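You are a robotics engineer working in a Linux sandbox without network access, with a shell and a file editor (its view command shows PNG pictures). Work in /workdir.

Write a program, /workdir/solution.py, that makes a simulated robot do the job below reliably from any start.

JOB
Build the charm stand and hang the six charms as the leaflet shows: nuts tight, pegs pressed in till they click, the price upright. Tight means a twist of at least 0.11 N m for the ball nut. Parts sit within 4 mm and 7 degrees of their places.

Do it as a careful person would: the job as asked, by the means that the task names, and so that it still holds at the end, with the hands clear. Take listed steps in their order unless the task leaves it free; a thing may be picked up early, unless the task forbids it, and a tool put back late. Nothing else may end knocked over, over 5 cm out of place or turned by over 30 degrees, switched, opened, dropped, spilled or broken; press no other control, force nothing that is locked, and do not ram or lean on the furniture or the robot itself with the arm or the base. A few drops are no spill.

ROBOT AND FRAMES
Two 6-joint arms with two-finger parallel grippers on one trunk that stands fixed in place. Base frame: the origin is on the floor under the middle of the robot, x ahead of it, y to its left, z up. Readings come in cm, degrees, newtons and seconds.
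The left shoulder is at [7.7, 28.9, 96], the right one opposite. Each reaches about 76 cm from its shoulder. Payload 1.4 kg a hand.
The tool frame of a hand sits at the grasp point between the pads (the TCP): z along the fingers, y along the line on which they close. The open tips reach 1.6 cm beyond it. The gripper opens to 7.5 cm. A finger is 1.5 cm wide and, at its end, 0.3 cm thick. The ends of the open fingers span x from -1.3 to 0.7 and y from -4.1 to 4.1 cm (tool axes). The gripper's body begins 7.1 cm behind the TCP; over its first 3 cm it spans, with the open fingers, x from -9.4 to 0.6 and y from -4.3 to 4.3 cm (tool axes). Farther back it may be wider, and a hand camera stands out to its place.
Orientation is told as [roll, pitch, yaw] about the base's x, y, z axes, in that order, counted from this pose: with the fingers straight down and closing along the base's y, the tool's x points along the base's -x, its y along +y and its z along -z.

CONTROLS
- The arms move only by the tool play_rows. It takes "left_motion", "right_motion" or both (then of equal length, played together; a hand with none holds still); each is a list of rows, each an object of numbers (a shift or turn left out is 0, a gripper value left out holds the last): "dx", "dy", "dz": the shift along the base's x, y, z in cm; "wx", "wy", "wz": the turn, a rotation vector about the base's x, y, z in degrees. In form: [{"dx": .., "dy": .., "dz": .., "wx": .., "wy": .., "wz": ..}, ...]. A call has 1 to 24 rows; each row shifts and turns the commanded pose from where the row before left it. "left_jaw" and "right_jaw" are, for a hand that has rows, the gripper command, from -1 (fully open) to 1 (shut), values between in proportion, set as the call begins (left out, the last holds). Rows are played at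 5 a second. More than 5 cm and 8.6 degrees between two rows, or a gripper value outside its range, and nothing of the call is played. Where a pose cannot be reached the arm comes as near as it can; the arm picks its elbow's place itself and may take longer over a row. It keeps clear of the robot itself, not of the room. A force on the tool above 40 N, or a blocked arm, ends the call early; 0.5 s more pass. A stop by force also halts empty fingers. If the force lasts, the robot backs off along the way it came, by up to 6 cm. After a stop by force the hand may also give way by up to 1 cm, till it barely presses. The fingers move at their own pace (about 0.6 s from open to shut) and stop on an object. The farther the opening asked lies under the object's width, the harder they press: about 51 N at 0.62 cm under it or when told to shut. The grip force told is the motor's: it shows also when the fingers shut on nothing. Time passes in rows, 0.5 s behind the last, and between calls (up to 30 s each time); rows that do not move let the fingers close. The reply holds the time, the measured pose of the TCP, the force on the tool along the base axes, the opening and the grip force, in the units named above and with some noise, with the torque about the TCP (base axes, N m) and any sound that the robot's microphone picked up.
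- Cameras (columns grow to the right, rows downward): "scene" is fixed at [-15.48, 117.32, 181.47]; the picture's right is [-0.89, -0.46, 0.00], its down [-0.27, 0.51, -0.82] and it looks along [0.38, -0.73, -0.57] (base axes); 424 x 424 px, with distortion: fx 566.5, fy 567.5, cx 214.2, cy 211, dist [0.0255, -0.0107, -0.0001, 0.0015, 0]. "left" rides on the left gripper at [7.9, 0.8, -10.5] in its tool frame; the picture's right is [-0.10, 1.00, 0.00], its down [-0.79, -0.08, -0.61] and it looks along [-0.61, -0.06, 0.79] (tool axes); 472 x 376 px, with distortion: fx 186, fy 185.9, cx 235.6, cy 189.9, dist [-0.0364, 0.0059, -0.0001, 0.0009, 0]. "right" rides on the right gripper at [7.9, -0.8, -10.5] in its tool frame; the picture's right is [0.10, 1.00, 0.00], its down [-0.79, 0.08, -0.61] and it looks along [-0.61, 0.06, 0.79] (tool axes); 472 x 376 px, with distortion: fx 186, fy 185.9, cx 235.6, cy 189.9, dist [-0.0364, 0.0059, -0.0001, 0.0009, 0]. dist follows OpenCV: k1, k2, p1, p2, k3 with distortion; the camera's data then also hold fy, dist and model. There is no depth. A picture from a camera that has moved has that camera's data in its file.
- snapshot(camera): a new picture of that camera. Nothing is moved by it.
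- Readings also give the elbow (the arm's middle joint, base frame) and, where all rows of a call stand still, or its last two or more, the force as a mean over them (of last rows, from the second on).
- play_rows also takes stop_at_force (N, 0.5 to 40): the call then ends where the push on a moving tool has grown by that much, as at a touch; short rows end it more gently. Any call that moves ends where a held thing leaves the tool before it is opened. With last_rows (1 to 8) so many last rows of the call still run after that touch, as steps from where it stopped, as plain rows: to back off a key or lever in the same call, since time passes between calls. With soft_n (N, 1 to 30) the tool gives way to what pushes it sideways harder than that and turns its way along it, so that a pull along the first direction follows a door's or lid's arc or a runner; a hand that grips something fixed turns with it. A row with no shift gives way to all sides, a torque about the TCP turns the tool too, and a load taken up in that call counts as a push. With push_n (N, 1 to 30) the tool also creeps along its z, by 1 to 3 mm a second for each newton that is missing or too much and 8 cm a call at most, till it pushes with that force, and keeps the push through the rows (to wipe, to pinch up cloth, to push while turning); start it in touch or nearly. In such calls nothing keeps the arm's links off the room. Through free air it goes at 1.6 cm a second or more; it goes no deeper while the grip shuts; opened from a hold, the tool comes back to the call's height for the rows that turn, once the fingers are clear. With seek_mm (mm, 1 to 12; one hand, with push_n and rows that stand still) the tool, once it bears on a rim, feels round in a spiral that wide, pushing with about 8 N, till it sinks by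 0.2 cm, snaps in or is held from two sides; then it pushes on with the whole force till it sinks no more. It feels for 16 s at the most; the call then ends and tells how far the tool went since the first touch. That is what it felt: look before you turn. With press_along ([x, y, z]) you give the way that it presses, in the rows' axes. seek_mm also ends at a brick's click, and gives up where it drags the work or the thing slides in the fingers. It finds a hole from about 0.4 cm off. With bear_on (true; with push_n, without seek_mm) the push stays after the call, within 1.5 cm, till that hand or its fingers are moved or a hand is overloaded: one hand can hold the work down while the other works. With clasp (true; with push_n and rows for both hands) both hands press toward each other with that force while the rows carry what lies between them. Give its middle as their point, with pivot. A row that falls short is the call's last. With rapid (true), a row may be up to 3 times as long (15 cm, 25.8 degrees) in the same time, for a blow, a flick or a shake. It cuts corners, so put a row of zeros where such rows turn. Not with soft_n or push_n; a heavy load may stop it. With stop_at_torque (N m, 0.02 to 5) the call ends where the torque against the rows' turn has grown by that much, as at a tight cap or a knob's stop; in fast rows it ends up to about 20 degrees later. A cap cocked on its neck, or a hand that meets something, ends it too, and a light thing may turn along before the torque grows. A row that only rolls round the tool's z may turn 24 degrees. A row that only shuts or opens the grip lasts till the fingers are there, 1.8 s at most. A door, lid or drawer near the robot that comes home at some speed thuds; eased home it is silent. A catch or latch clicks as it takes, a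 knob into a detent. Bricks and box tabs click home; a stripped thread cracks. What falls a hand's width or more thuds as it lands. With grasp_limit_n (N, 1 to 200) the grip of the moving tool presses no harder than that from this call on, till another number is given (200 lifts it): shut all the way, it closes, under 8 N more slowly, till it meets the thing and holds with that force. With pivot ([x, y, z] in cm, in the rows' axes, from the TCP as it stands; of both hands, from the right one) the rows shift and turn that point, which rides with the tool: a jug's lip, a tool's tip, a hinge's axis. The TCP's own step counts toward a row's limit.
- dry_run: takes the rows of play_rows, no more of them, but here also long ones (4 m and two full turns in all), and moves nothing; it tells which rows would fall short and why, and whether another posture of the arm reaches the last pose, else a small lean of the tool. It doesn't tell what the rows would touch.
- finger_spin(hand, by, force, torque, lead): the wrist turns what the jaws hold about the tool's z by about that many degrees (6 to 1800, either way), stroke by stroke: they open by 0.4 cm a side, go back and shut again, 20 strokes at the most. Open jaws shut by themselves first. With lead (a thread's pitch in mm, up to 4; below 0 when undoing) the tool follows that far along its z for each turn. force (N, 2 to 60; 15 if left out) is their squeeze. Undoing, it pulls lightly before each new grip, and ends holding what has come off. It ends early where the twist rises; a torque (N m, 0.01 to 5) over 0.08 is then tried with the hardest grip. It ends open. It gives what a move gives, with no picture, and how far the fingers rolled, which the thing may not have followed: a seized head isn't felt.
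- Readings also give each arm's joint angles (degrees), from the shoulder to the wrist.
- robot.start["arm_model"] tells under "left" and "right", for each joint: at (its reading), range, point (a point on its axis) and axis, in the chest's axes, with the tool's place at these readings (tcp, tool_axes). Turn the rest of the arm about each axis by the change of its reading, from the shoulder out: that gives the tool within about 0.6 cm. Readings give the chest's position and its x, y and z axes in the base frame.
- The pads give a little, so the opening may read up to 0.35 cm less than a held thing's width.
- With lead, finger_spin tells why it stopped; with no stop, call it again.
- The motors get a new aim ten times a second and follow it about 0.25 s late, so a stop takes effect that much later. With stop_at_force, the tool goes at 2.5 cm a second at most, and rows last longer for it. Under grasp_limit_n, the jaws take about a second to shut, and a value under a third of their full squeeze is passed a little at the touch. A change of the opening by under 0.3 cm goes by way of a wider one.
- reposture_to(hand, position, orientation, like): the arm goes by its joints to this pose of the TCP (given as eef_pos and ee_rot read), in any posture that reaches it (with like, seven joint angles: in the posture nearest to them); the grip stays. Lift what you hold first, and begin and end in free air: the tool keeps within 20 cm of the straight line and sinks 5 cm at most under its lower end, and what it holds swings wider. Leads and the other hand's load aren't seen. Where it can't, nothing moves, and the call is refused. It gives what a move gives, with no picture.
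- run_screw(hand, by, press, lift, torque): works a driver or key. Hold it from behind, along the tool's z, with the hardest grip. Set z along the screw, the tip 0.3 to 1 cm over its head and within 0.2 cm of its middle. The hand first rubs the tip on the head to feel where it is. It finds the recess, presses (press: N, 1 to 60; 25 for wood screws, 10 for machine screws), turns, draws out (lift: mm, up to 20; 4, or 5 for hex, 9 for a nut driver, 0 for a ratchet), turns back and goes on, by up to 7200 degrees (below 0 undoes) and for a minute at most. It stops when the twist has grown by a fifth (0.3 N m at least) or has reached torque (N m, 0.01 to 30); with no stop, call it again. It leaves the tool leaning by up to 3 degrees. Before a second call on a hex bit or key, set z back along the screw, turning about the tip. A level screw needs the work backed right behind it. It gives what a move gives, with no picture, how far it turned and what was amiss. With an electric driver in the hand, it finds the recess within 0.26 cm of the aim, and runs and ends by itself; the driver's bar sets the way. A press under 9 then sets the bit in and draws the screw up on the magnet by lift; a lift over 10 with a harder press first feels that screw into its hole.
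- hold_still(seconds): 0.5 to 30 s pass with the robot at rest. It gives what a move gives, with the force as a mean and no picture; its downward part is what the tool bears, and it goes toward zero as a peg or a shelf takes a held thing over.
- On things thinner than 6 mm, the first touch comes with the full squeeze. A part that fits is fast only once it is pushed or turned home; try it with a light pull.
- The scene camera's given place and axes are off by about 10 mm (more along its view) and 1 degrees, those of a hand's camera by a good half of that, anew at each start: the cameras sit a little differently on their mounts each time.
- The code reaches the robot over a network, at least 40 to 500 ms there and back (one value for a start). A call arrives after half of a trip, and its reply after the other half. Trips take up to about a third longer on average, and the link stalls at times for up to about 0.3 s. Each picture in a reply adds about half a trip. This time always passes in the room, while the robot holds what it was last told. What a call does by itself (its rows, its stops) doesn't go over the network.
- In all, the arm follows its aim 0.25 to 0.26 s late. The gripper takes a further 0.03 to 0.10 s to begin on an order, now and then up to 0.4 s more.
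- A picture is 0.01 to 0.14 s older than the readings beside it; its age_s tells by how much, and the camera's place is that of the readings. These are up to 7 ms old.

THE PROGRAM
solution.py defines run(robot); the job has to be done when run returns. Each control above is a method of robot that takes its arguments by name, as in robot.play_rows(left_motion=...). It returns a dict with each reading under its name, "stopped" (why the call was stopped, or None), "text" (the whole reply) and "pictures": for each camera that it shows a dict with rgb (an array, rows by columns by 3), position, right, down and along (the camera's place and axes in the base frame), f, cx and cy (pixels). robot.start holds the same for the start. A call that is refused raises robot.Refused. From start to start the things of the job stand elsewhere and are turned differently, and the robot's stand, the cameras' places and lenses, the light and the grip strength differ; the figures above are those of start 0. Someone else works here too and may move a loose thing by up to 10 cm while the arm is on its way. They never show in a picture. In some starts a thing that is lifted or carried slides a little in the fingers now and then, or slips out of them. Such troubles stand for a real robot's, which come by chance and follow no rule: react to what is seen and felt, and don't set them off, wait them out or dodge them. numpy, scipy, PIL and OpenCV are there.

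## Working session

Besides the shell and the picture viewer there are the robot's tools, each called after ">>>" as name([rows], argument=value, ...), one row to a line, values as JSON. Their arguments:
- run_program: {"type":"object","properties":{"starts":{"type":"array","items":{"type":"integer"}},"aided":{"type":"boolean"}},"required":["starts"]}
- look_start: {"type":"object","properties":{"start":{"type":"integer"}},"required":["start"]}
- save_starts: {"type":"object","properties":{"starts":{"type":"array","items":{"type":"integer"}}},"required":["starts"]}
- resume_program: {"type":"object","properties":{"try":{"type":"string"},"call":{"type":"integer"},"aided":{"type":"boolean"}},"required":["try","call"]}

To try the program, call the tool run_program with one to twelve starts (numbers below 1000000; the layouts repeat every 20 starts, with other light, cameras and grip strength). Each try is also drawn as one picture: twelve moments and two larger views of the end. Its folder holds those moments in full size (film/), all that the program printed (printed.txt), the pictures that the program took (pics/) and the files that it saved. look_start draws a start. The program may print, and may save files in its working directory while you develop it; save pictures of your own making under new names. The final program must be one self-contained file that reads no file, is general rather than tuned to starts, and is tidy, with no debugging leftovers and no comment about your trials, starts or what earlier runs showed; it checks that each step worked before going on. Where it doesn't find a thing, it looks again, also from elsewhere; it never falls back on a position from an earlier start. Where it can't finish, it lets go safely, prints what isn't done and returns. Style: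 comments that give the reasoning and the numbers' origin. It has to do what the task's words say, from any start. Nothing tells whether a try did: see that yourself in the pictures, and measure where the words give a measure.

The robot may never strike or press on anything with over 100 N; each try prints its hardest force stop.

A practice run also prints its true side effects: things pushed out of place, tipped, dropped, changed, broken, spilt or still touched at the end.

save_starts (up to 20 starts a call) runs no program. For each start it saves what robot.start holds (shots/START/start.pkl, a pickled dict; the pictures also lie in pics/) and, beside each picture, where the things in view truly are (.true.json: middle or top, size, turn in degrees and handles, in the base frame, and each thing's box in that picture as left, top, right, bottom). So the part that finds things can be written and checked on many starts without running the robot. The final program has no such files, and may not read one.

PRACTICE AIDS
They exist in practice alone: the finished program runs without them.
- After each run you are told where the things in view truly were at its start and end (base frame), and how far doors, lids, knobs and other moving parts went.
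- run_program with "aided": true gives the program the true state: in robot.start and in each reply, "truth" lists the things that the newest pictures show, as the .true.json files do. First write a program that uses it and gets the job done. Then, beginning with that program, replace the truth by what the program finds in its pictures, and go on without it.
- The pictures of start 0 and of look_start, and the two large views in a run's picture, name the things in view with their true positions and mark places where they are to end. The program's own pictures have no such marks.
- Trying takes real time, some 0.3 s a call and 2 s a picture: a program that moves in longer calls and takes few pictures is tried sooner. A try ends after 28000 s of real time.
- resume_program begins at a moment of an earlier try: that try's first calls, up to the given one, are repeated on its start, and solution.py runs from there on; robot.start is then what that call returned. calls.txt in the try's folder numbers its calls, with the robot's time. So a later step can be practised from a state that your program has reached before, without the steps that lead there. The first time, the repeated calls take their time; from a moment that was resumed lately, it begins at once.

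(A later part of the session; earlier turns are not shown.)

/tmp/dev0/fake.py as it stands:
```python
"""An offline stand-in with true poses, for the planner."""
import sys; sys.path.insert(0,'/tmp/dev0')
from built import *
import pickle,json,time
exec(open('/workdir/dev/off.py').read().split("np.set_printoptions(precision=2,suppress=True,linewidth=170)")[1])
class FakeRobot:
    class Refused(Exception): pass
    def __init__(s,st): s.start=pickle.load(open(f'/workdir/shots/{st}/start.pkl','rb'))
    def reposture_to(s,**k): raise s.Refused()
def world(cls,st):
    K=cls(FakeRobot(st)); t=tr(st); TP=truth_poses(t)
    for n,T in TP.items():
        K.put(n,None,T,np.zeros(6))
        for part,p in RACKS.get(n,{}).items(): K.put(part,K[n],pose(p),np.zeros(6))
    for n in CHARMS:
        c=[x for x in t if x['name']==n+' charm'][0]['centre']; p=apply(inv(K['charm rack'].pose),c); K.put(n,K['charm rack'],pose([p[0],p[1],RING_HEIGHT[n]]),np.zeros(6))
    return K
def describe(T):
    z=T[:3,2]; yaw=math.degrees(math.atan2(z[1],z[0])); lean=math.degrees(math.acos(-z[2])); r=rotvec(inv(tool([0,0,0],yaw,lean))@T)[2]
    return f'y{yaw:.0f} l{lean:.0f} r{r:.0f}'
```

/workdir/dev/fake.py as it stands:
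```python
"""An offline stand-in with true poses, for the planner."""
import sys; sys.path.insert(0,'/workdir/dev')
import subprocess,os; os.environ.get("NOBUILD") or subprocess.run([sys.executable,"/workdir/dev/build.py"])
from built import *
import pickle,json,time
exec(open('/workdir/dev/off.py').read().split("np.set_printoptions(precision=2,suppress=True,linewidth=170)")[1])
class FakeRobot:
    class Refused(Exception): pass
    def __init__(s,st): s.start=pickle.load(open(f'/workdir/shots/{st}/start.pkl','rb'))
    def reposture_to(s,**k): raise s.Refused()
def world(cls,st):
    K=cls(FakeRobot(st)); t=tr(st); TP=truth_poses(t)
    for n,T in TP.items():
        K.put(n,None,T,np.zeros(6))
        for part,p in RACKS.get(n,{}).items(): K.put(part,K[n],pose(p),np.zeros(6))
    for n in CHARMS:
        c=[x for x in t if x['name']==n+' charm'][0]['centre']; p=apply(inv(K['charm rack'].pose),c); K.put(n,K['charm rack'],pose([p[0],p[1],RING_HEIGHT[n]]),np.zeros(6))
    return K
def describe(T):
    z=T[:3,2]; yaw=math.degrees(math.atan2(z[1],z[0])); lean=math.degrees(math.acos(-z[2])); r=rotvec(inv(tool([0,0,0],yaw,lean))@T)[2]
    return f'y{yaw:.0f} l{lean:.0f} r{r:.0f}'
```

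```bash
cd /workdir; wc -l src/*.py; cat dev/simall.sh; cat dev/sim.py
```

```text
   160 src/10_geometry.py
   142 src/20_shapes.py
   143 src/30_parts.py
   536 src/40_vision.py
    81 src/45_finding.py
   242 src/50_arms.py
   173 src/55_routes.py
   195 src/60_grips.py
   164 src/65_looking.py
   190 src/70_handling.py
   297 src/75_fitting.py
   104 src/80_nuts.py
   113 src/85_pegs.py
   153 src/90_job.py
  2693 total
#!/bin/bash
# simall.sh starts...
cd /workdir/dev; python3 build.py; a=(); b=(); i=0; for s in "$@"; do if ((i++%2)); then a+=($s); else b+=($s); fi; done
NOBUILD=1 python3 sim.py "${a[@]}" > /tmp/s1.txt 2>&1 & NOBUILD=1 python3 sim.py "${b[@]}" > /tmp/s2.txt 2>&1; wait; python3 brief.py /tmp/s1.txt /tmp/s2.txt | sort -n -k2
"""Offline run of the whole flow with perfect sight and contact-free motion: sim.py STARTS"""
from fake import *
import built,traceback
class Ideal:
    class Refused(Exception): pass
    def __init__(s,st):
        s.start=pickle.load(open(f'/workdir/shots/{st}/start.pkl','rb')); s.K=None; s.clock=0; s.calls=0; s.last=s.start; s.want={}; s.bad=set(); s.least=9
        s.q={h:posture(h,tool_reading(s.start,h)) for h in HANDS}; s.cmd={h:s.q[h].copy() for h in HANDS}; s.w=dict.fromkeys(HANDS,7.5); s.strokes=0
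    def reply(s,stopped=None):
        r={'stopped':stopped,'text':'','clock':s.clock}; s.calls+=1; L.calls=s.calls; L.clock=s.clock
        for h in HANDS:
            T=chain(h,s.q[h])[0]; r[h+'_eef_pos']=T[:3,3]; r[h+'_ee_rot']=Rotation.from_matrix(T[:3,:3]@DOWN).as_euler('xyz',degrees=True); r[h+'_gripper_width']=s.w[h]
        return r
    def reposture_to(s,hand,**k): s.cmd[hand]=s.q[hand].copy(); s.clock+=1; return s.reply()
    def play_rows(s,**k):
        K=s.K; hands=[h for h in HANDS if h+'_motion' in k]; n=len(k[hands[0]+'_motion']); s.clock+=n*.2+.7
        for h in hands:
            if h+'_jaw' in k: s.w[h]=3.75*(1-k[h+'_jaw']) or s.want.get(h,2.6)
            O=K.obstacles([h]) if n>4 else None; load=[(t.shape,inv(K.tools[h].pose)@t.pose) for t in K.load(h)]
            for row in k[h+'_motion']:
                T=chain(h,s.cmd[h])[0]; d=np.array([row.get(x,0) for x in ('dx','dy','dz','wx','wy','wz')])
                s.cmd[h]=posture(h,pose(T[:3,3]+d[:3],rot(d[3:])@T[:3,:3])); t=trailing(h,s.q[h]); c=s.cmd[h]-K.bearing(h,s.q[h]); s.q[h]=np.clip(s.q[h],c-t,c+t)
                if O and d.any() and s.tag=='travel':
                    B=K.arm(h,s.q[h],s.w[h]); r=O.room(B+[(sh,B[2][1]@T) for sh,T in load],2); s.least=min(s.least,r)
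        if 'stop_at_torque' in k:
            s.strokes+=1
            if s.strokes%4 in (3,0): return s.reply('torque grew')
        return s.reply()
class Sim(Job):
    def look(s,hand,*a,**k):
        s.robot.clock+=1.5; s.robot.looks=getattr(s.robot,'looks',0)+1
        for t in s.things.values(): t.tally=np.array([[20,20],[20,20]])
        s.cov*=0.5
    def push(s,forces,*a,**k): s.sounds+='snap'*(max(norm(f) for f,_ in forces.values())>15)
    def route(s,*a): s.asked=a; return super().route(*a)
    def travel(s,*a,**k):
        s.robot.tag='travel'
        try: return super().travel(*a,**k)
        finally: s.robot.tag=''
    def clasp(s,name,hand,grip): s.robot.want[hand]=grip.width-.1; super().clasp(name,hand,grip); s.robot.want.pop(hand)
    def grab(s,name,hold,force): s.robot.want[hold.hand]=1.7; super().grab(name,hold,force); s.robot.want.pop(hold.hand)
    def feel(s,name): pass
    def wiggle(s,hand): s.robot.clock+=3.3
    def catch_thread(s,name,seat,error): return np.array([True]),s.offsets(name,seat)
    def tighten(s,name): s[name].local=s.homes[name]; s.robot.strokes=0; super().tighten(name)
    def hand_over(s,*a): s.notes.append('HAND'); super().hand_over(*a)
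    def set_down(s,*a): s.notes.append('RELAY'); super().set_down(*a)
    def pick(s,name,hold): s.notes.append(f'{hold.hand[0]}{hold.cost:.1f}'+(' ASKEW %.0f'%rotvec(hold.turn)[2] if name=='header' and abs(rotvec(hold.turn)[2])>1 else '')); super().pick(name,hold)
    def next_hole(s):
        r=super().next_hole(); s.notes.append(f'hole {2.5-r[0].local[1,3]/4.6+1:.0f} {r[1]} plan {s.peg_plan(r[0],r[2])[0]:.1f}'); return r
    def draw_near(s):
        a=s['plinth'].pose; super().draw_near(); b=s['plinth'].pose
        if gap(a,b)[0]>.1: s.notes.append(f'{a[:2,3].round()} {heading(a):.0f} ({s.stretch(a):.0f}) -> {b[:2,3].round()} {heading(b):.0f} ({s.stretch(b):.0f})')
def make(st):
    R=Ideal(st); R.tag=''; K=Sim(R); R.K=K; W=world(Job,st)
    for n,t in W.things.items(): K.put(n,t.parent and K[t.parent.name],t.local,np.zeros(6))
    K.cov*=0.01; K.pictures={h:Picture(R.start['pictures'][h],h) for h in HANDS}; K.take_stock(); K.notes=[]
    return K
if __name__=='__main__':
  L.quiet=not os.environ.get('V')
  for st in map(int,sys.argv[1:]):
    K=make(st); R=K.robot; t0=time.time(); out=[]
    if st==5 and not hasattr(K,'turn_round'): K['plinth'].local=K['plinth'].local@pose(R=rot([0,0,180]))
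    for what,step,*args in K.steps():
        K.notes=[]; R.least=9
        for i in range(2):
            try: step(*args); break
            except Failed as e:
                K.notes.append('FAILED '+str(e)+' @'+'>'.join(f.name for f in traceback.extract_tb(e.__traceback__)[1:]))
                write(K,getattr(K,'asked',None),f'/tmp/sim_{st}_{what.replace(" ","_")}_{i}.pkl')
                K.recover()
        else:
            for h in HANDS:
                for t in K.load(h): K.forget(t.name); K.jaws(h,7.5)
            if args and step.__name__!='tighten' and what[:3]!='peg':
                n=args[0] if isinstance(args[0],str) else 'header' if what=='header' else next(p for p in list(K.things)+list(K.lost) if p[:4]=='peg ' and p!='peg rack' and p not in K.homes); seat=args[-1]
                K.put(n,K[seat.base],seat.local,np.zeros(6)); K.homes[n]=seat.local
        if R.least<0.15: K.notes.append(f'ROOM {R.least:.2f}')
        if K.notes: out.append(what.replace('stand within reach','DRAW')+': '+' '.join(K.notes))
        if what==os.environ.get('LAST'): break
    print(f'== {st} calls {R.calls} looks {R.looks} clock {R.clock:.0f} cpu {time.time()-t0:.0f}:',' | '.join(out),flush=True)
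```

```bash
cd /workdir; cat src/85_pegs.py src/90_job.py
```

```text
# ---------------------------------------------------------------- the pegs
# A peg clicks at 10 to 15 N, but the stand slides at 1.3 N. So the other hand lays its shut
# fingers over the rail's rear edge and presses back and down by as much as the peg is pushed.

PUSHES = (7, 14, 18, 23, 28)


def peg_dislike(hand, poses):
    """A peg is held with the fingers as nearly along it as can be, and the hand tilted to its own side."""
    return 3 * (1 - poses[..., 0, 2]) + 2 * np.abs(poses[..., 2, 1] + 0.8 * SIDE[hand])


class Pegs(Nuts):
    """Presses the pegs in."""

    def hook(self, name, seat, hand, T):
        """The cost, pose and point of touch of the hand that backs the rail, while hand has the peg home at T."""
        other, rail = OTHER[hand], self["rail"]
        presser = []
        for shift in (0 * X, (PIN + 1.5) * self.outward(seat)):
            presser += self.arm(hand, self.aim_at(hand, shifted(T, shift)), 3.4) + [(self[name].shape, shifted(self.goal(seat), shift))]
        presser, beam = Obstacles(presser), Obstacles([(rail.shape, rail.pose)])
        things = Obstacles(self.fixed + [(t.shape, t.pose) for t in self.things.values() if t not in (rail, self[name])])
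        found = []
        for aside, yaw, lean, roll in itertools.product(range(-1, 7), range(20, 71, 10), range(40, 71, 5), (-30, 0, 30)):
            edge = np.array([0.9, seat.local[1, 3] + SIDE[other] * aside, RAIL_HEIGHT])
            G = tool(edge, -SIDE[other] * yaw, lean, SIDE[other] * roll) @ pose((-0.7, 0, 0.3))
            spare = leeway(self.aim_at(other, rail.pose @ G))
            if spare > 6:
                # A touch beside the peg turns the stand, and fingers that cross the edge steeply hold best.
                slope = math.degrees(math.atan2(-G[2, 2], G[0, 2]))
                found.append((0.7 * abs(aside) + 0.1 * abs(slope - 55) + 0.01 * abs(roll) + strain(spare), G, edge))
        for cost, G, edge in sorted(found, key=lambda f: f[0]):
            bodies = self.arm(other, self.aim_at(other, rail.pose @ G), 0)
            if presser.room(bodies, 2) > 1.3 and things.room(bodies) > 0.6 and beam.room(bodies[:3]) > 0.9:
                return cost, G, edge
        return np.inf, None, None

    def peg_plan(self, seat, hand):
        """The cost of this hand's doing a hole while the other backs the rail, and the peg to take for it."""
        spare = [name for name in RACKS["peg rack"] if name not in self.homes]
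        spare = [name for name in spare if self.holder(name)] or sorted(spare, key=lambda name: -SIDE[hand] * self[name].pose[1, 3])
        ends = self.end_holds(spare[0], seat, hands=[hand], dislike=peg_dislike)
        for name in spare if ends else ():
            starts = [Hold(0, hand, grip, None, None) for grip in self.grips(name)]
            pair = cheapest(starts if self.holder(name) else self.holds(name, self[name].pose, LIFT, hands=[hand]), ends)
            if pair:
                T = self.goal(seat) @ pair[1].turn @ pair[1].grip.pose
                return pair[0].cost + pair[1].cost + self.hook(name, seat, hand, T)[0], name, hand
        return np.inf, "", hand

    def next_hole(self):
        """The seat, peg and hand to go on with. A hand reaches only some pegs, so what only one can do comes first."""
        done = [self.homes[name][1, 3] for name in RACKS["peg rack"] if name in self.homes]
        seats = [peg_seat(i) for i in range(6) if peg_y(i) not in done]
        plans = [(sorted(self.peg_plan(seat, hand) for hand in HANDS), seat) for seat in seats[:1] + seats[1:][-1:]]
        log("  peg plans", [[(round(float(c), 1), n, h) for c, n, h in p] for p, _ in plans])  #D
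        ((cost, name, hand), _), seat = max(plans, key=lambda plan: (min(plan[0][1][0], 20), plan[0][0][0]))
        if not np.isfinite(cost):
            raise NoWay("out of reach")
        return seat, name, hand

    def press_peg(self, count):
        """Sees to it that so many pegs are in."""
        if sum(kind_of(name) == "peg" for name in self.homes) >= count:
            return
        seat, name, hand = self.next_hole()
        hold = self.fetch(name, seat, hands=[hand], dislike=peg_dislike)
        hand, other, rail = hold.hand, OTHER[hold.hand], self["rail"]
        _, G, edge = self.hook(name, seat, hand, self.tool_for(name, seat, -PIN))
        if G is None:
            raise Failed("no room to back the rail")

        def probe(name, seat, error):
            for height in (0.1, -0.35):
                self.line_up(name, seat, height, error, 0.08)
            log("  touched", self.offsets(name, seat).ravel())  #D
            postures = dict(self.q)
            for force in PUSHES:
                out = self.outward(seat)
                self.push({hand: (-force * out, apply(self[name].pose, PIN * X)),
                           other: (force * (out - Z), apply(rail.pose, edge))}, postures)
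                if "snap" in self.sounds:
                    log("  snapped", force)  #D
                    self.ease(hand, other)
                    return np.array([True]), self.offsets(name, seat)
                # At half the force that makes it click, the pin should be a third of the way in.
                if force in PUSHES[::2]:
                    offsets = self.review(name, seat, 0.25)
                    log("  pressed", force, offsets.ravel())  #D
                    if (offsets[0] - error[0]) @ out > -0.1 - force / 50 or norm(np.cross(offsets[0], out)) > 0.5:
                        break
            self.ease(hand, other)
            self.withdraw(hand, (0.9 - offsets[0] @ out) * out, 0.5)
            self.review(name, seat, 0.3)
            if gap(self.tools[other].pose, rail.pose @ G)[0] > 0.5:
                self.withdraw(other, 1.2 * Z)
                self.settle(other, rail.pose @ G, 0.2, 2)
                self.review(name, seat, 0.2)
            return np.array([False]), offsets

        self.bring(name, seat, 2.0)
        self.travel(other, shifted(rail.pose @ G, 2.2 * Z), 0.01)
        self.look(other)
        self.exits[other] = 3 * Z
        self.settle(other, rail.pose @ G, 0.2, 2)
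        self.jostle(rail, 0.3)
        self.sounds = ""
        self.enter(name, seat, probe)
        self.let_go(name, seat, hold)
        self.put(name, rail, seat.local, SEATED * 0.5)
        self.withdraw(other, self.exits.pop(other))
        self.jostle(self["plinth"], 0.2)
# ---------------------------------------------------------------- the job

DROP = RING - 0.24 - 0.4  # a ring of 0.24 cm wire sinks by this much onto a peg of 0.4 cm radius
TRIES = 5
REACH = 71.0  # from an arm's base; beyond this its elbow is too nearly straight to press a peg in


class Job(Pegs):
    """The leaflet's steps."""

    def hang(self, name, seat):
        """Threads the ring over the peg's head, which leaves 4 mm all round, and lowers it on the shaft."""
        # If no grip does for both ends, the ring may also go on a little askew.
        starts = [] if self.holder(name) else self.starts(name)
        for turn in (0, 12, -12, 22, -22):
            askew = seat._replace(local=seat.local @ pose(R=rot(turn * Z)))
            if cheapest(starts, self.end_holds(name, askew, slack=1.2)):
                break
        else:
            askew = seat
        seat = askew
        hold = self.fetch(name, seat, slack=1.2)
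        hand = hold.hand
        self.hover(name, seat)
        for height in (0.7, -1.3):
            self.settle(hand, self.tool_for(name, seat, height), 0.15)
            self.review(name, seat)
            log("  ring", self.offsets(name, seat).ravel())  #D
        self.settle(hand, self.tool_for(name, seat, -seat.depth), 0.2)
        self.review(name, seat)
        offset = (inv(self.goal(seat)) @ self[name].pose)[:3, 3]
        log("  ring", offset)  #D
        if abs(offset[0]) > 0.8 or norm(offset[1:]) > 0.7:
            raise Failed("the ring isn't round the peg")
        seat = seat._replace(local=shifted(seat.local, -DROP * Z))
        self.settle(hand, shifted(self.goal(seat), 0.1 * Z) @ inv(self[name].local), 0.15, 2)
        self.let_go(name, seat, hold, slack=1.2)

    def crown(self, name, seat):
        """The lower finger is under the header, so that is let go with its dowels half in."""
        hold = self.fetch(name, seat, lift=1.0, slack=0.4)
        hand = hold.hand
        self.hover(name, seat)
        aside = self.enter(name, seat, self.peck)
        self.move(hand, self.tool_for(name, seat, -0.95, aside), pace=0.4, free=False)
        self.let_go(name, seat, hold, slack=0.9, short=0.2)

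    def stretch(self, T):
        """With the plinth at T: how far a hand has to reach for the head of the outermost peg on the other's side."""
        return max(norm((apply(T, (POST_X + PEG_END - 1.5, -SIDE[hand] * peg_y(0), 0)) - arm_base(hand))[:2]) for hand in HANDS)

    def better_places(self):
        """Poses, the best first, to which the stand can slide and be easier to reach."""
        plinth = self["plinth"]
        here = plinth.pose
        others = Obstacles(self.fixed[4:] + [(t.shape, t.pose) for t in self.things.values() if not t.under(plinth)])
        least = others.room([(plinth.shape, here)], 1.3) - 0.1
        places = [flat(here[0, 3] + dx, here[1, 3] + dy, heading(here) + turn)
                  for dx in range(-12, 4) for dy in range(-12, 13) for turn in range(-12, 13, 3)]
        costs = np.array([max(self.stretch(T), REACH - 3) + 0.2 * norm(gap(T, here) * np.array([1, 0.3])) for T in places])
        for i in np.argsort(costs)[:(costs < self.stretch(here) - 0.5).sum()]:
            if all(others.room([(plinth.shape, between(here, places[i], share))], 2) > least for share in (1, 0.7, 0.4, 0.2)):
                yield places[i]

    def draw_near(self):
        """Slides the stand by one of its posts to where both hands reach it well."""
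        plinth = self["plinth"]
        if self.stretch(plinth.pose) < REACH:
            return
        for goal, name in itertools.product(itertools.islice(self.better_places(), 5), set(POSTS) & set(self.homes)):
            low = [grip for grip in self.grips(name) if grip.pose[2, 3] < 7]
            places = [T @ self.homes[name] for T in (plinth.pose, goal)]
            ends = self.holds(name, places[0], 0 * Z, low)
            pair = cheapest(ends, [hold for hold in ends if leeway(self.aim_at(hold.hand, places[1] @ hold.turn @ hold.grip.pose)) > 8])
            if pair:
                break
        else:
            return
        log_from = plinth.pose  #D
        hold = pair[0]
        hand = hold.hand
        self.park(OTHER[hand])
        self.grab(name, hold, 200)
        grip = inv(self[name].pose) @ self.tools[hand].pose
        # The tenon's play lets the plinth trail by some degrees, which the second pull makes up for.
        for _ in range(2):
            self.move(hand, goal @ self.homes[name] @ grip, pace=0.8, free=False)
            T = self.tools[hand].pose @ inv(grip) @ inv(self.homes[name])
            self.put("plinth", None, flat(*T[:2, 3], heading(T)), 0.3 * ON_TABLE)
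            A = carry(self.homes[name])[:, 5:] * 4
            self.cov[plinth.rows, plinth.rows] += A @ A.T
            self.glance()
            grip = inv(plinth.pose @ self.homes[name]) @ self.tools[hand].pose
        self.leave(hand, hold.approach)
        self.glance()
        log("DRAWN", log_from[:2, 3], heading(log_from), goal[:2, 3], heading(goal), plinth.pose[:2, 3], heading(plinth.pose), truth("plinth"))  #D

    def recover(self):
        """Gets both hands clear after a step has gone wrong, and looks round."""
        for hand in HANDS:
            self.ease(hand)
            for thing in self.load(hand):
                if self.width[hand] < self.held[hand] - 0.4:
                    self.forget(thing.name)
            if not self.load(hand) and self.width[hand] > 0.3:
                self.jaws(hand, max(self.opening[hand], self.width[hand] + GAP * (self.opening[hand] == 0)), grasp_limit_n=200)
        self.busy.clear()
        for hand in list(self.exits):
            with contextlib.suppress(Failed):
                self.withdraw(hand, self.exits.pop(hand))
        self.rest()
        for thing in self.things.values():
            if thing.parent is None:
                self.jostle(thing, 0.3)
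        for hand in HANDS:
            self.look(hand, wary=True)
        for hand in HANDS * 2:
            with contextlib.suppress(Failed):
                self.park(hand)
        for hand in HANDS:
            self.look(hand, wary=True)

    def attempt(self, step, *args):
        """Does a step, if need be several times and in other ways. A part that is in place isn't fitted again."""
        for tries in range(TRIES):
            self.whim = 0.7 * tries
            try:
                return step(*args)
            except Failed as why:
                log("FAILED", step.__name__, args[:1], why, ">".join(f.name for f in traceback.extract_tb(why.__traceback__)[1:]))  #D
                self.recover()
                if args and isinstance(args[-1], Seat) and args[0] in self.homes:
                    return None
                if tries == TRIES - 1:
                    raise

    def steps(self):
        """Each step's name, method and arguments, in the leaflet's order."""
        yield "left post", self.install, "post 0", post_seat(1)
        yield "stand within reach", self.draw_near
        yield "right post", self.install, "post 1", post_seat(-1)
        yield "rail", self.bridge, "rail", rail_seat(*POSTS)
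        nuts = sorted(("nut 0", "nut 1"), key=lambda name: -self[name].pose[1, 3])
        for name, side in zip(nuts, (1, -1)):
            yield name + " started", self.start_nut, name, nut_seat(side)
            yield name + " tight", self.tighten, name
        yield "price", self.slot_in, "price", price_seat()
        for i in range(6):
            yield "stand within reach", self.draw_near
            yield f"peg {i + 1}", self.press_peg, i + 1
        for i, name in enumerate(CHARMS):
            yield name, self.hang, name, charm_seat(i)
        yield "header", self.crown, "header", header_seat()
```

```bash
cd /workdir; cat src/70_handling.py src/75_fitting.py
```

```text
# ---------------------------------------------------------------- taking and passing parts

# The posts are a loose fit. Each is apt to lean sideways, lean back and rise by about this much.
WOBBLE = np.array([[0, 0, 0, 1.2, 0, 0], [0, 0, 0, 0, 2.0, 0], [0, 0, 0.15, 0, 0, 0]])
SEATED = np.array([0.03, 0.03, 0.05, 0.4, 0.4, 0.7])  # how exactly a part lies in its seat
AT_REST = {"post": np.array([0.035, 0.035, 0.03, 0.12, 0.12, 2.5]), "rail": np.array([0.05, 0.05, 0.03, 0.08, 0.4, 0.2])}


class Handling(Looking):
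    """Picks parts up and passes them from hand to hand."""

    def __init__(self, robot):
        super().__init__(robot)
        self.homes = {}  # the parts that are on the stand, and the poses that they should have there
        self.held = {}   # each hand's width round its part

    def holder(self, name):
        return next((hand for hand in HANDS if self[name].parent is self.tools[hand]), None)

    def jostle(self, thing, by):
        """Allows for a thing's having been pushed by about that much, with all that it stands on."""
        root = self.root(thing)
        if root.name in LOOSE:
            self.doubt(root, ON_TABLE * by)
        if thing.name in self.homes and thing.name != "price":
            self.sway(self.frame() if "rail" in self.homes else [thing], min(by / 0.45, 0.9))

    def frame(self):
        return [self[name] for name in self.homes if kind_of(name) in AT_REST]

    def sway(self, parts, share):
        """Renews that share of the doubt about how the posts stand. Each takes its end of the rail along."""
        for part in parts:
            self.fade(part, self.homes[part.name], math.sqrt(1 - share ** 2))
            self.doubt(part, AT_REST[kind_of(part.name)] * share)
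        for post in [part for part in parts if part.name != "rail"]:
            for wobble in WOBBLE * share:
                mode = np.zeros(len(self.cov))
                mode[post.rows] = wobble
                if "rail" in self.homes:
                    top = (carry(pose(-POST * Z)) @ wobble)[:3]
                    turn = np.degrees(np.cross(np.sign(post.local[1, 3]) * Y, top)) / (2 * POST_Y)
                    mode[self["rail"].rows] = [*top / 2, *turn + wobble[4] / 2 * Y]
                self.cov += np.outer(mode, mode)

    def rest(self):
        """Left alone, the posts stand upright on their shoulders."""
        for part in self.frame():
            self.put(part.name, part.parent, self.homes[part.name], AT_REST[kind_of(part.name)])

    def settle(self, hand, T, within, tries=3, point=(0, 0, 0)):
        """Goes to T, and again while the tool's point comes to rest too far off."""
        for _ in range(tries):
            self.move(hand, T)
            if norm(apply(self.tools[hand].pose, point) - apply(T, point)) < within:
                return

    def clasp(self, name, hand, grip):
        """Shuts the fingers on a part, which then rides on this hand."""
        self.jaws(hand, 0, grasp_limit_n=200)
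        log("  clasp", name, hand, self.width[hand], "of", grip.width)  #D
        # Round a peg they read 0.15 cm less than its head; more means that their tips have the rack's ribs.
        most = grip.width + (-0.03 if kind_of(name) == "peg" else 0.4)
        if kind_of(name) == "peg" and self.width[hand] > most:
            self.jaws(hand, grip.width + GAP)
            self.withdraw(hand, -0.35 * self[name].pose[:3, 0])
            self.jaws(hand, 0)
        self.jostle(self[name], 0.2)
        if not max(grip.width - 0.4, 0.12) < self.width[hand] < most:
            raise Failed("the fingers missed it")
        self.held[hand] = self.width[hand]
        # The pads have squared the part and brought it to their middle.
        G = inv(self[name].pose) @ self.tools[hand].pose
        axis = grip.pose[:3, 1]
        G = turned(G, np.degrees(np.cross(G[:3, 1], axis)), G[:3, 3])
        G = shifted(G, axis * (axis @ (grip.pose[:3, 3] - G[:3, 3])))
        self.put(name, self.tools[hand], inv(G), np.zeros(6))
        self.loosen(name, 1)

    def feel(self, name):
        """Makes sure that a part is still between the fingers."""
        hand = self.holder(name)
        if self.width[hand] < max(self.held[hand] - 0.45, 0.08):
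            self.forget(name)
            raise Failed("it has slipped out")

    def loosen(self, name, by):
        """Allows for a held part's having slid or swivelled between the pads."""
        thing = self[name]
        A = carry(inv(thing.local)) * IN_FINGERS * by
        self.cov[thing.rows, thing.rows] += A @ A.T

    def reach_in(self, name, hand, grip, approach, slack=GAP):
        """Brings the open hand round a part, by way of a look from the shift approach."""
        def target():
            return self[name].pose @ grip.pose

        def check():
            before = target()
            self.look(hand)
            log("  CHECK", name, self[name].seen, self[name].agreement)  #D
            if gap(before, target())[0] > 1.5:
                raise Failed("it has been moved")

        self.travel(hand, shifted(target(), approach), grip.width + slack)
        check()
        self.exits[hand] = approach
        self.move(hand, shifted(target(), 0.5 * approach))
        check()
        self.settle(hand, target(), 0.25)
        log("  at grip", (inv(target()) @ self.tools[hand].pose)[:3, 3], rotvec(inv(target()) @ self.tools[hand].pose))  #D

    def pick(self, name, hold):
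        hand, grip = hold.hand, hold.grip._replace(pose=hold.turn @ hold.grip.pose)
        rack, local = self[name].parent, self[name].local
        askew = not np.isclose(SYMMETRY[kind_of(name)], hold.turn).all((1, 2)).any()
        self.reach_in(name, hand, grip, hold.approach, ASKEW_GAP if askew else GAP)
        self.clasp(name, hand, hold.grip if askew else grip)
        low = self[name].pose
        if askew:
            T = low @ inv(local)
            self.put(rack.name, None, flat(*T[:2, 3], heading(T)), ON_TABLE)
        self.exits[hand] = LIFT
        self.withdraw(hand, LIFT)
        self.look(hand)
        rise = self[name].pose[2, 3] - low[2, 3]
        log("  PICKED", name, self[name].seen, self[name].agreement, rise)  #D
        if rack and self.width[hand] < 0.08:
            self.put(name, rack, local, 3 * IN_RACK)
            raise Failed("it has slipped out")
        self.feel(name)
        if rise < 1.8 and rack:
            # It has slid far down the fingers and is still in its slot, so it is put back.
            self.withdraw(hand, -rise * Z, 0.4)
            self.jaws(hand, grip.width + GAP)
            self.put(name, rack, local, 3 * IN_RACK)
            raise Failed("it has slid in the fingers")
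        if rise < 2.6:
            self.withdraw(hand, LIFT - rise * Z)

    def grab(self, name, hold, force):
        """Takes hold of a post that stays in the stand."""
        self.reach_in(name, hold.hand, hold.grip._replace(pose=hold.turn @ hold.grip.pose), hold.approach)
        self.jaws(hold.hand, 0, grasp_limit_n=force)
        self.jostle(self[name], 0.3)
        if abs(self.width[hold.hand] - hold.grip.width) > 0.5:
            raise Failed("the fingers missed the post")

    def leave(self, hand, approach, slack=GAP):
        """Opens the fingers and draws them away from the stand."""
        self.ease(hand)
        self.jaws(hand, self.width[hand] + slack, grasp_limit_n=200)
        self.exits[hand] = approach
        self.withdraw(hand, approach)
        del self.exits[hand]
        self.busy.discard(hand)
        self.jostle(self["plinth"], 0.3)
        self.rest()

    def hand_over(self, name, grip, place):
        giver = self.holder(name)
        taker = OTHER[giver]
        self.travel(giver, place @ inv(self[name].local))
        self.feel(name)
        self.look(giver)
        self.reach_in(name, taker, grip, -APPROACH * (place @ grip.pose)[:3, 2])
        self.clasp(name, taker, grip)
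        self.jaws(giver, self.width[giver] + GAP)
        self.exits[giver] = -APPROACH * self.tools[giver].pose[:3, 2]
        self.withdraw(giver, self.exits[giver])
        self.exits.clear()
        self.look(taker)
        self.park(giver)

    def set_down(self, name, hold, place):
        hand = hold.hand

        def above(height):
            return shifted(place @ hold.turn, height * Z) @ inv(self[name].local)

        self.travel(hand, above(2.0))
        self.look(hand)
        self.settle(hand, above(0.5), 0.2)
        self.move(hand, above(-0.2), pace=0.4, free=False)
        self.ease(hand)
        self.jaws(hand, self.width[hand] + GAP)
        self.put(name, None, flat(*self[name].pose[:2, 3], 0), [0.3, 0.3, 0, 0, 0, 0])
        self.withdraw(hand, hold.approach)
        self.look(hand)
        self.park(hand)
# ---------------------------------------------------------------- putting parts in

# Where a part goes: on which thing, its pose there, the way out and how deep it goes in.
# Each of its leading points, the tips, has a mouth: a point on some thing.
Seat = namedtuple("Seat", "base local out depth tips mouths")
HOVER = 0.5
HANG = 1.8   # how far from the rail the leaflet shows the charms
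CATCH = 0.08  # about how far off its middle a chamfered hole still takes a part


class Fitting(Handling):
    """Brings a part to its seat and feels it in."""

    def goal(self, seat):
        return self[seat.base].pose @ seat.local

    def outward(self, seat):
        return self[seat.base].pose[:3, :3] @ seat.out

    def offsets(self, name, seat):
        """From each mouth to its tip."""
        return apply(self[name].pose, seat.tips) - [apply(self[thing].pose, point) for thing, point in seat.mouths]

    def heights(self, name, seat):
        return self.offsets(name, seat) @ self.outward(seat)

    def tool_for(self, name, seat, height, aside=0):
        """The tool's pose that has the tips that far before their mouths."""
        goal = self.goal(seat)
        mouths = [apply(self[thing].pose, point) for thing, point in seat.mouths]
        shift = np.mean(mouths - apply(goal, seat.tips), axis=0) + height * self.outward(seat) + aside
        return shifted(goal, shift) @ inv(self[name].local)

    def end_holds(self, name, seat, lift=0.0, **limits):
        """The holds in which the part can be brought to within lift of its seat."""
        out = self.outward(seat)
        return self.holds(name, shifted(self.goal(seat), lift * out), (seat.depth + 1.5 - lift) * out, **limits)

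    def fetch(self, name, seat, **limits):
        """Gets the part into a hand that can fit it, and returns that hold."""
        ends = self.end_holds(name, seat, **limits)
        for _ in range(6):
            hand = self.holder(name)
            if hand:
                grip = Grip(inv(self[name].local), self.width[hand], 0)
                fitting = self.end_holds(name, seat, **{**limits, "grips": [grip], "hands": [hand]})
                if fitting:
                    self.relabel(name, inv(fitting[0].turn))
                    return fitting[0]
                starts = [Hold(0, hand, grip, np.eye(4), None)]
            else:
                starts = self.starts(name)
            start, change, place = self.chain_of(name, starts, ends)
            log("PLAN", name, start.hand, start.grip.pose[:3, 3], start.grip.pose[:3, 2], place is not None and place[:3, 3])  #D
            if not hand:
                self.pick(name, start)
            elif isinstance(change, Hold):
                self.set_down(name, change, place)
            else:
                self.hand_over(name, change, place)
        raise Failed("no grip for its place")

    def relabel(self, name, turn):
        """Counts a symmetric part as turned in itself."""
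        thing, A = self[name], carry(inv(turn))
        thing.local = thing.local @ turn
        self.cov[thing.rows] = A @ self.cov[thing.rows]
        self.cov[:, thing.rows] = self.cov[:, thing.rows] @ A.T

    def tip_motions(self, name, seat):
        """How each tip moves with each joint."""
        hand = self.holder(name)
        _, points, axes = self.joints[hand].links(self.q[hand])
        return [np.radians(np.cross(axes, tip - points)).T for tip in apply(self[name].pose, seat.tips)]

    def landing(self, name, seat, error):
        """Where the tips will meet their mouths, and how that changes with each joint.

        From above they come by the shoulder alone, which is the smoothest joint."""
        out, motions, places = self.outward(seat), [], []
        for J, offset in zip(self.tip_motions(name, seat), self.offsets(name, seat) - error):
            way = J[:, 1] if out[2] > 0.7 else out
            project = np.eye(3) - np.outer(way, out) / (way @ out)
            motions.append(project @ J)
            places.append(project @ offset)
        return np.vstack(motions), np.array(places)

    def line_up(self, name, seat, height, error, within=0.06):
        """Inches the tips in line with their mouths, and that far before them."""
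        hand, out = self.holder(name), self.outward(seat)
        # The height matters less. A degree of tilt matters as much as 0.3 mm, and more on a long part.
        weight = max(0.03, 0.006 * self[name].shape.solids[0][2])
        for attempt in range(10):
            J, places = self.landing(name, seat, error)
            high = (self.offsets(name, seat) - error) @ out - height
            log("    line", places.ravel(), high)  #D
            J = np.vstack([J, 0.3 * out @ self.tip_motions(name, seat), weight * jacobian(hand, self.q[hand])[3:]])
            tilt = weight * rotvec(self[name].pose @ inv(self.goal(seat)))
            step = surest_step(J, np.hstack([places.ravel(), 0.3 * high, tilt]), self.q[hand])
            lined = np.linalg.norm(places, axis=1).max() < within * (1 + attempt / 6)
            if not step.any() or lined and -0.25 < high.mean() < (0.5 if out[2] > 0.7 else 0.2) and norm(tilt) < 0.15:
                return
            self.inch(hand, step)

    def dip(self, name, seat, by):
        """Lowers the part by the shoulder, with the other joints braced against the touch."""
        hand, J = self.holder(name), np.mean(self.tip_motions(name, seat), axis=0)
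        self.inch(hand, np.eye(6)[1] * by / -J[2, 1], -0.5 * np.tanh(J[2] / 0.1))

    def bear_down(self, name, seat, error):
        """Lowers the tips to 0.6 cm past their mouths, or till they bear on the rims with a newton, and rubs them there."""
        for _ in range(3):
            self.dip(name, seat, (self.offsets(name, seat) - error)[:, 2].max() + 0.6)
            if (self.offsets(name, seat) - error)[:, 2].max() < 0.15:
                break
        self.wiggle(self.holder(name))

    def guesses(self, name, seat, count=500):
        """Errors that the estimate of the tips may have, most of all along the sight of the hand that holds them."""
        thing, eye = self[name], self.eyes[self.holder(name)]
        J = np.vstack([thing.pose[:3, :3] @ (carry(pose(-np.asarray(tip))) @ self.relative(self[base], thing))[:3]
                       for tip, (base, _) in zip(seat.tips, seat.mouths)])
        errors = self.random.multivariate_normal(np.zeros(len(J)), 0.5 * J @ self.cov @ J.T, count).reshape(count, -1, 3)
        sight = unit(apply(thing.pose, seat.tips).mean(0) - eye.pose[:3, 3])
        return errors + self.random.normal(size=(count, 1, 1)) * 0.14 * sight + self.random.normal(size=(count, 1, 3)) * 0.05

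    def bring(self, name, seat, height):
        """Carries the part to that far before its opening."""
        hand, before = self.holder(name), self.goal(seat)
        self.travel(hand, self.tool_for(name, seat, height))
        self.feel(name)
        self.look(hand)
        self.exits[hand] = (seat.depth + 1) * self.outward(seat)
        if gap(before, self.goal(seat))[0] > 1.5:
            raise Failed("the stand has been moved")

    def hover(self, name, seat):
        """Brings the part to its opening, and the other hand's camera to where it sees that best."""
        other = OTHER[self.holder(name)]
        self.bring(name, seat, 1.8)
        self.watch(other, self[name], self[seat.base], seat.tips)
        self.look(other)

    def review(self, name, seat, by=0.1):
        """Looks with both cameras at a part that may have pushed the stand by that much, and returns its offsets."""
        self.feel(name)
        self.jostle(self[seat.mouths[0][0]], by)
        self.loosen(name, 0.25)
        self.glance()
        return self.offsets(name, seat)

    def peck(self, name, seat, error):
        """Lowers the tips past their mouths. Returns which went in; unless all did, it rises again."""
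        self.bear_down(name, seat, error)
        offsets = self.review(name, seat)
        # A part that sticks in the mouth looks much like one on the rim, so that gets a second nudge.
        if -0.42 < (offsets - error)[:, 2].max() < -0.15:
            self.dip(name, seat, 0.5)
            self.wiggle(self.holder(name))
            offsets = self.review(name, seat)
        sunk = ((offsets - error)[:, 2] < -0.36) & (np.linalg.norm(offsets[:, :2], axis=1) < 0.9)
        if not sunk.all():
            self.dip(name, seat, -HOVER - 0.2)
            self.rest()
        return sunk, offsets

    def enter(self, name, seat, probe):
        """Probes with the part until it goes into its opening, and returns how far aside it then seems to be.

        Each miss rules out the errors with which it would have gone in, and tells the rim's height."""
        hand, out = self.holder(name), self.outward(seat)
        rubbed = unit(self.tip_motions(name, seat)[0][:, 0]) * (out[2] > 0.7)

        def chance(misses):
            """That a tip goes in when it lands so far off; along the rubbing it may be farther."""
            misses = misses - 0.6 * (misses @ rubbed)[..., None] * rubbed
            return np.exp(-0.5 * (np.linalg.norm(np.cross(misses, out), axis=-1) / CATCH) ** 2)

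        self.move(hand, self.tool_for(name, seat, HOVER + 0.2))
        self.glance()
        errors = self.guesses(name, seat)
        odds, near = np.ones(len(errors)), chance(errors[:, None] - errors).min(-1)
        for attempt in range(9):
            best = near[(near @ odds).argmax()] * odds
            error = np.tensordot(best / best.sum(), errors, 1)
            self.line_up(name, seat, HOVER, error)
            log("  lined", self.offsets(name, seat).ravel(), self.uncertainty(self[name], self[seat.base], seat.tips[0])[:3], "elbow", self.q[hand][2])  #D
            landing = self.landing(name, seat, error)[1] + error
            sunk, offsets = probe(name, seat, error)
            log("PECK", name, attempt, sunk, error.ravel(), offsets.ravel(), truth(name.split()[0])[:2])  #D
            if sunk.all():
                return offsets.mean(0) - (offsets.mean(0) @ out) * out
            caught = chance(landing - errors)
            odds *= np.where(sunk, caught + 0.05, 1 - 0.8 * caught).prod(1)
            odds *= np.exp(-0.5 * (((offsets - errors) @ out)[:, ~sunk].min(1) / (0.06 * (1 + attempt))) ** 2) + 0.01
        raise Failed("it doesn't go in")

    def let_go(self, name, seat, hold, slack=GAP, short=0.0):
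        """Leaves the part that far short of its seat, draws the hand away and sees whether the part has stayed."""
        self.homes[name] = seat.local
        self.put(name, self[seat.base], shifted(seat.local, short * seat.out), SEATED)
        self.leave(hold.hand, hold.approach, slack)
        self.doubt(self[name], np.r_[np.abs(seat.out) * 0.3, 0, 0, 0])
        self.glance()
        log("PLACED", name, self[name].seen, self[name].agreement, (inv(seat.local) @ self[name].local)[:3, 3], rotvec(inv(seat.local) @ self[name].local), truth(name.split()[0])[:2], truth("plinth"))  #D
        self.rest()

    def sink(self, name, seat, hold, aside):
        """Lowers a part that has entered, with a light push at the end. Its weight does the last millimetres."""
        self.move(hold.hand, self.tool_for(name, seat, -seat.depth, aside), pace=0.5, free=False)
        for _ in range(2):
            self.push({hold.hand: (-3 * self.outward(seat), apply(self[name].pose, seat.tips).mean(0))})
            heights = self.review(name, seat, 0.15)[:, 2]
            log("  sunk", heights + seat.depth)  #D
            if heights.max() < 0.45 - seat.depth:
                return self.let_go(name, seat, hold)
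            self.wiggle(hold.hand)
        raise Failed("it sticks")

    def tilted(self, seat, hand, angle):
        """The seats of a part's two tips when it is tilted by an angle, so that the one far from the hand leads."""
        order = (0, 1) if hand == "right" else (1, 0)
        tilt = turned(seat.local, (order[0] - order[1]) * angle * X, seat.local[:3, 3])
        return [seat._replace(local=tilt, tips=[seat.tips[k]], mouths=[seat.mouths[k]]) for k in order]

    def install(self, name, seat):
        hold = self.fetch(name, seat)
        self.hover(name, seat)
        self.sink(name, seat, hold, self.enter(name, seat, self.peck))

    def bridge(self, name, seat):
        """Both studs are seldom met at once, so the rail is tilted and goes on one after the other."""
        hold = self.fetch(name, seat)
        ends = self.tilted(seat, hold.hand, 2.8)  # by 1.4 cm over its length
        self.hover(name, ends[0])
        self.enter(name, ends[0], self.peck)
        # The first post now leans wherever the rail goes.
        post = ends[0].mouths[0][0]
        home = self.homes.pop(post)
        try:
            self.doubt(self[post], 1.5 * WOBBLE.sum(0))
            self.watch(OTHER[hold.hand], self[name], self[seat.base], ends[1].tips)
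            aside = self.enter(name, ends[1], self.peck)
        finally:
            self.homes[post] = home
        self.rest()
        self.sink(name, seat, hold, aside)

    def slot_in(self, name, seat):
        """The slot is only 1 mm longer than the board, so one corner goes in first, and then against the slot's end."""
        hold = self.fetch(name, seat)
        corner = self.tilted(seat, hold.hand, 6)[0]
        (base, end), = corner.mouths
        inward = -np.sign(end[1]) * Y
        corner = corner._replace(mouths=[(base, end + 0.6 * inward)])
        self.hover(name, corner)
        aside = self.enter(name, corner, self.peck)
        inward = self[base].pose[:3, :3] @ inward
        aside = aside - (aside @ inward + 0.25) * inward
        self.move(hold.hand, self.tool_for(name, corner, -0.8, aside - 0.6 * inward), pace=0.3, free=False)
        self.sink(name, seat, hold, aside)


def post_seat(side):
    hole = (POST_X, side * POST_Y, PLINTH_TOP)
    return Seat("plinth", pose(hole), Z, TENON, [-TENON * Z], [("plinth", hole)])


def rail_seat(left, right):
    return Seat("plinth", pose((POST_X, 0, PLINTH_TOP + POST)), Z, STUD, [POST_Y * Y, -POST_Y * Y],
                [(post, (POST + STUD) * Z) for post in (left, right)])


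def nut_seat(side):
    stud = (0, side * POST_Y, STUD)
    return Seat("rail", pose((0, side * POST_Y, RAIL_HEIGHT)), Z, STUD - RAIL_HEIGHT, [0 * Z], [("rail", stud)])


def price_seat():
    return Seat("plinth", pose((SLOT_X, 0, PLINTH_TOP - SLOT_DEPTH)), Z, SLOT_DEPTH, [3 * Y, -3 * Y],
                [("plinth", (SLOT_X, y, PLINTH_TOP)) for y in (3, -3)])


def peg_seat(i):
    hole = (-0.9, peg_y(i), PEG_Z)
    return Seat("rail", pose(hole), -X, PIN, [PIN * X], [("rail", hole)])


def charm_seat(i):
    """The ring round the middle of its peg; its mouth is the peg's head."""
    return Seat("rail", pose((-0.9 - HANG, peg_y(i), PEG_Z)), -X, -PEG_END - HANG, [0 * X],
                [("rail", (-0.9 + PEG_END, peg_y(i), PEG_Z))])


def header_seat():
    return Seat("rail", pose(RAIL_HEIGHT * Z), Z, DOWEL, [(0, y, -DOWEL) for y in (DOWEL_Y, -DOWEL_Y)],
                [("rail", (0, y, RAIL_HEIGHT)) for y in (DOWEL_Y, -DOWEL_Y)])
```

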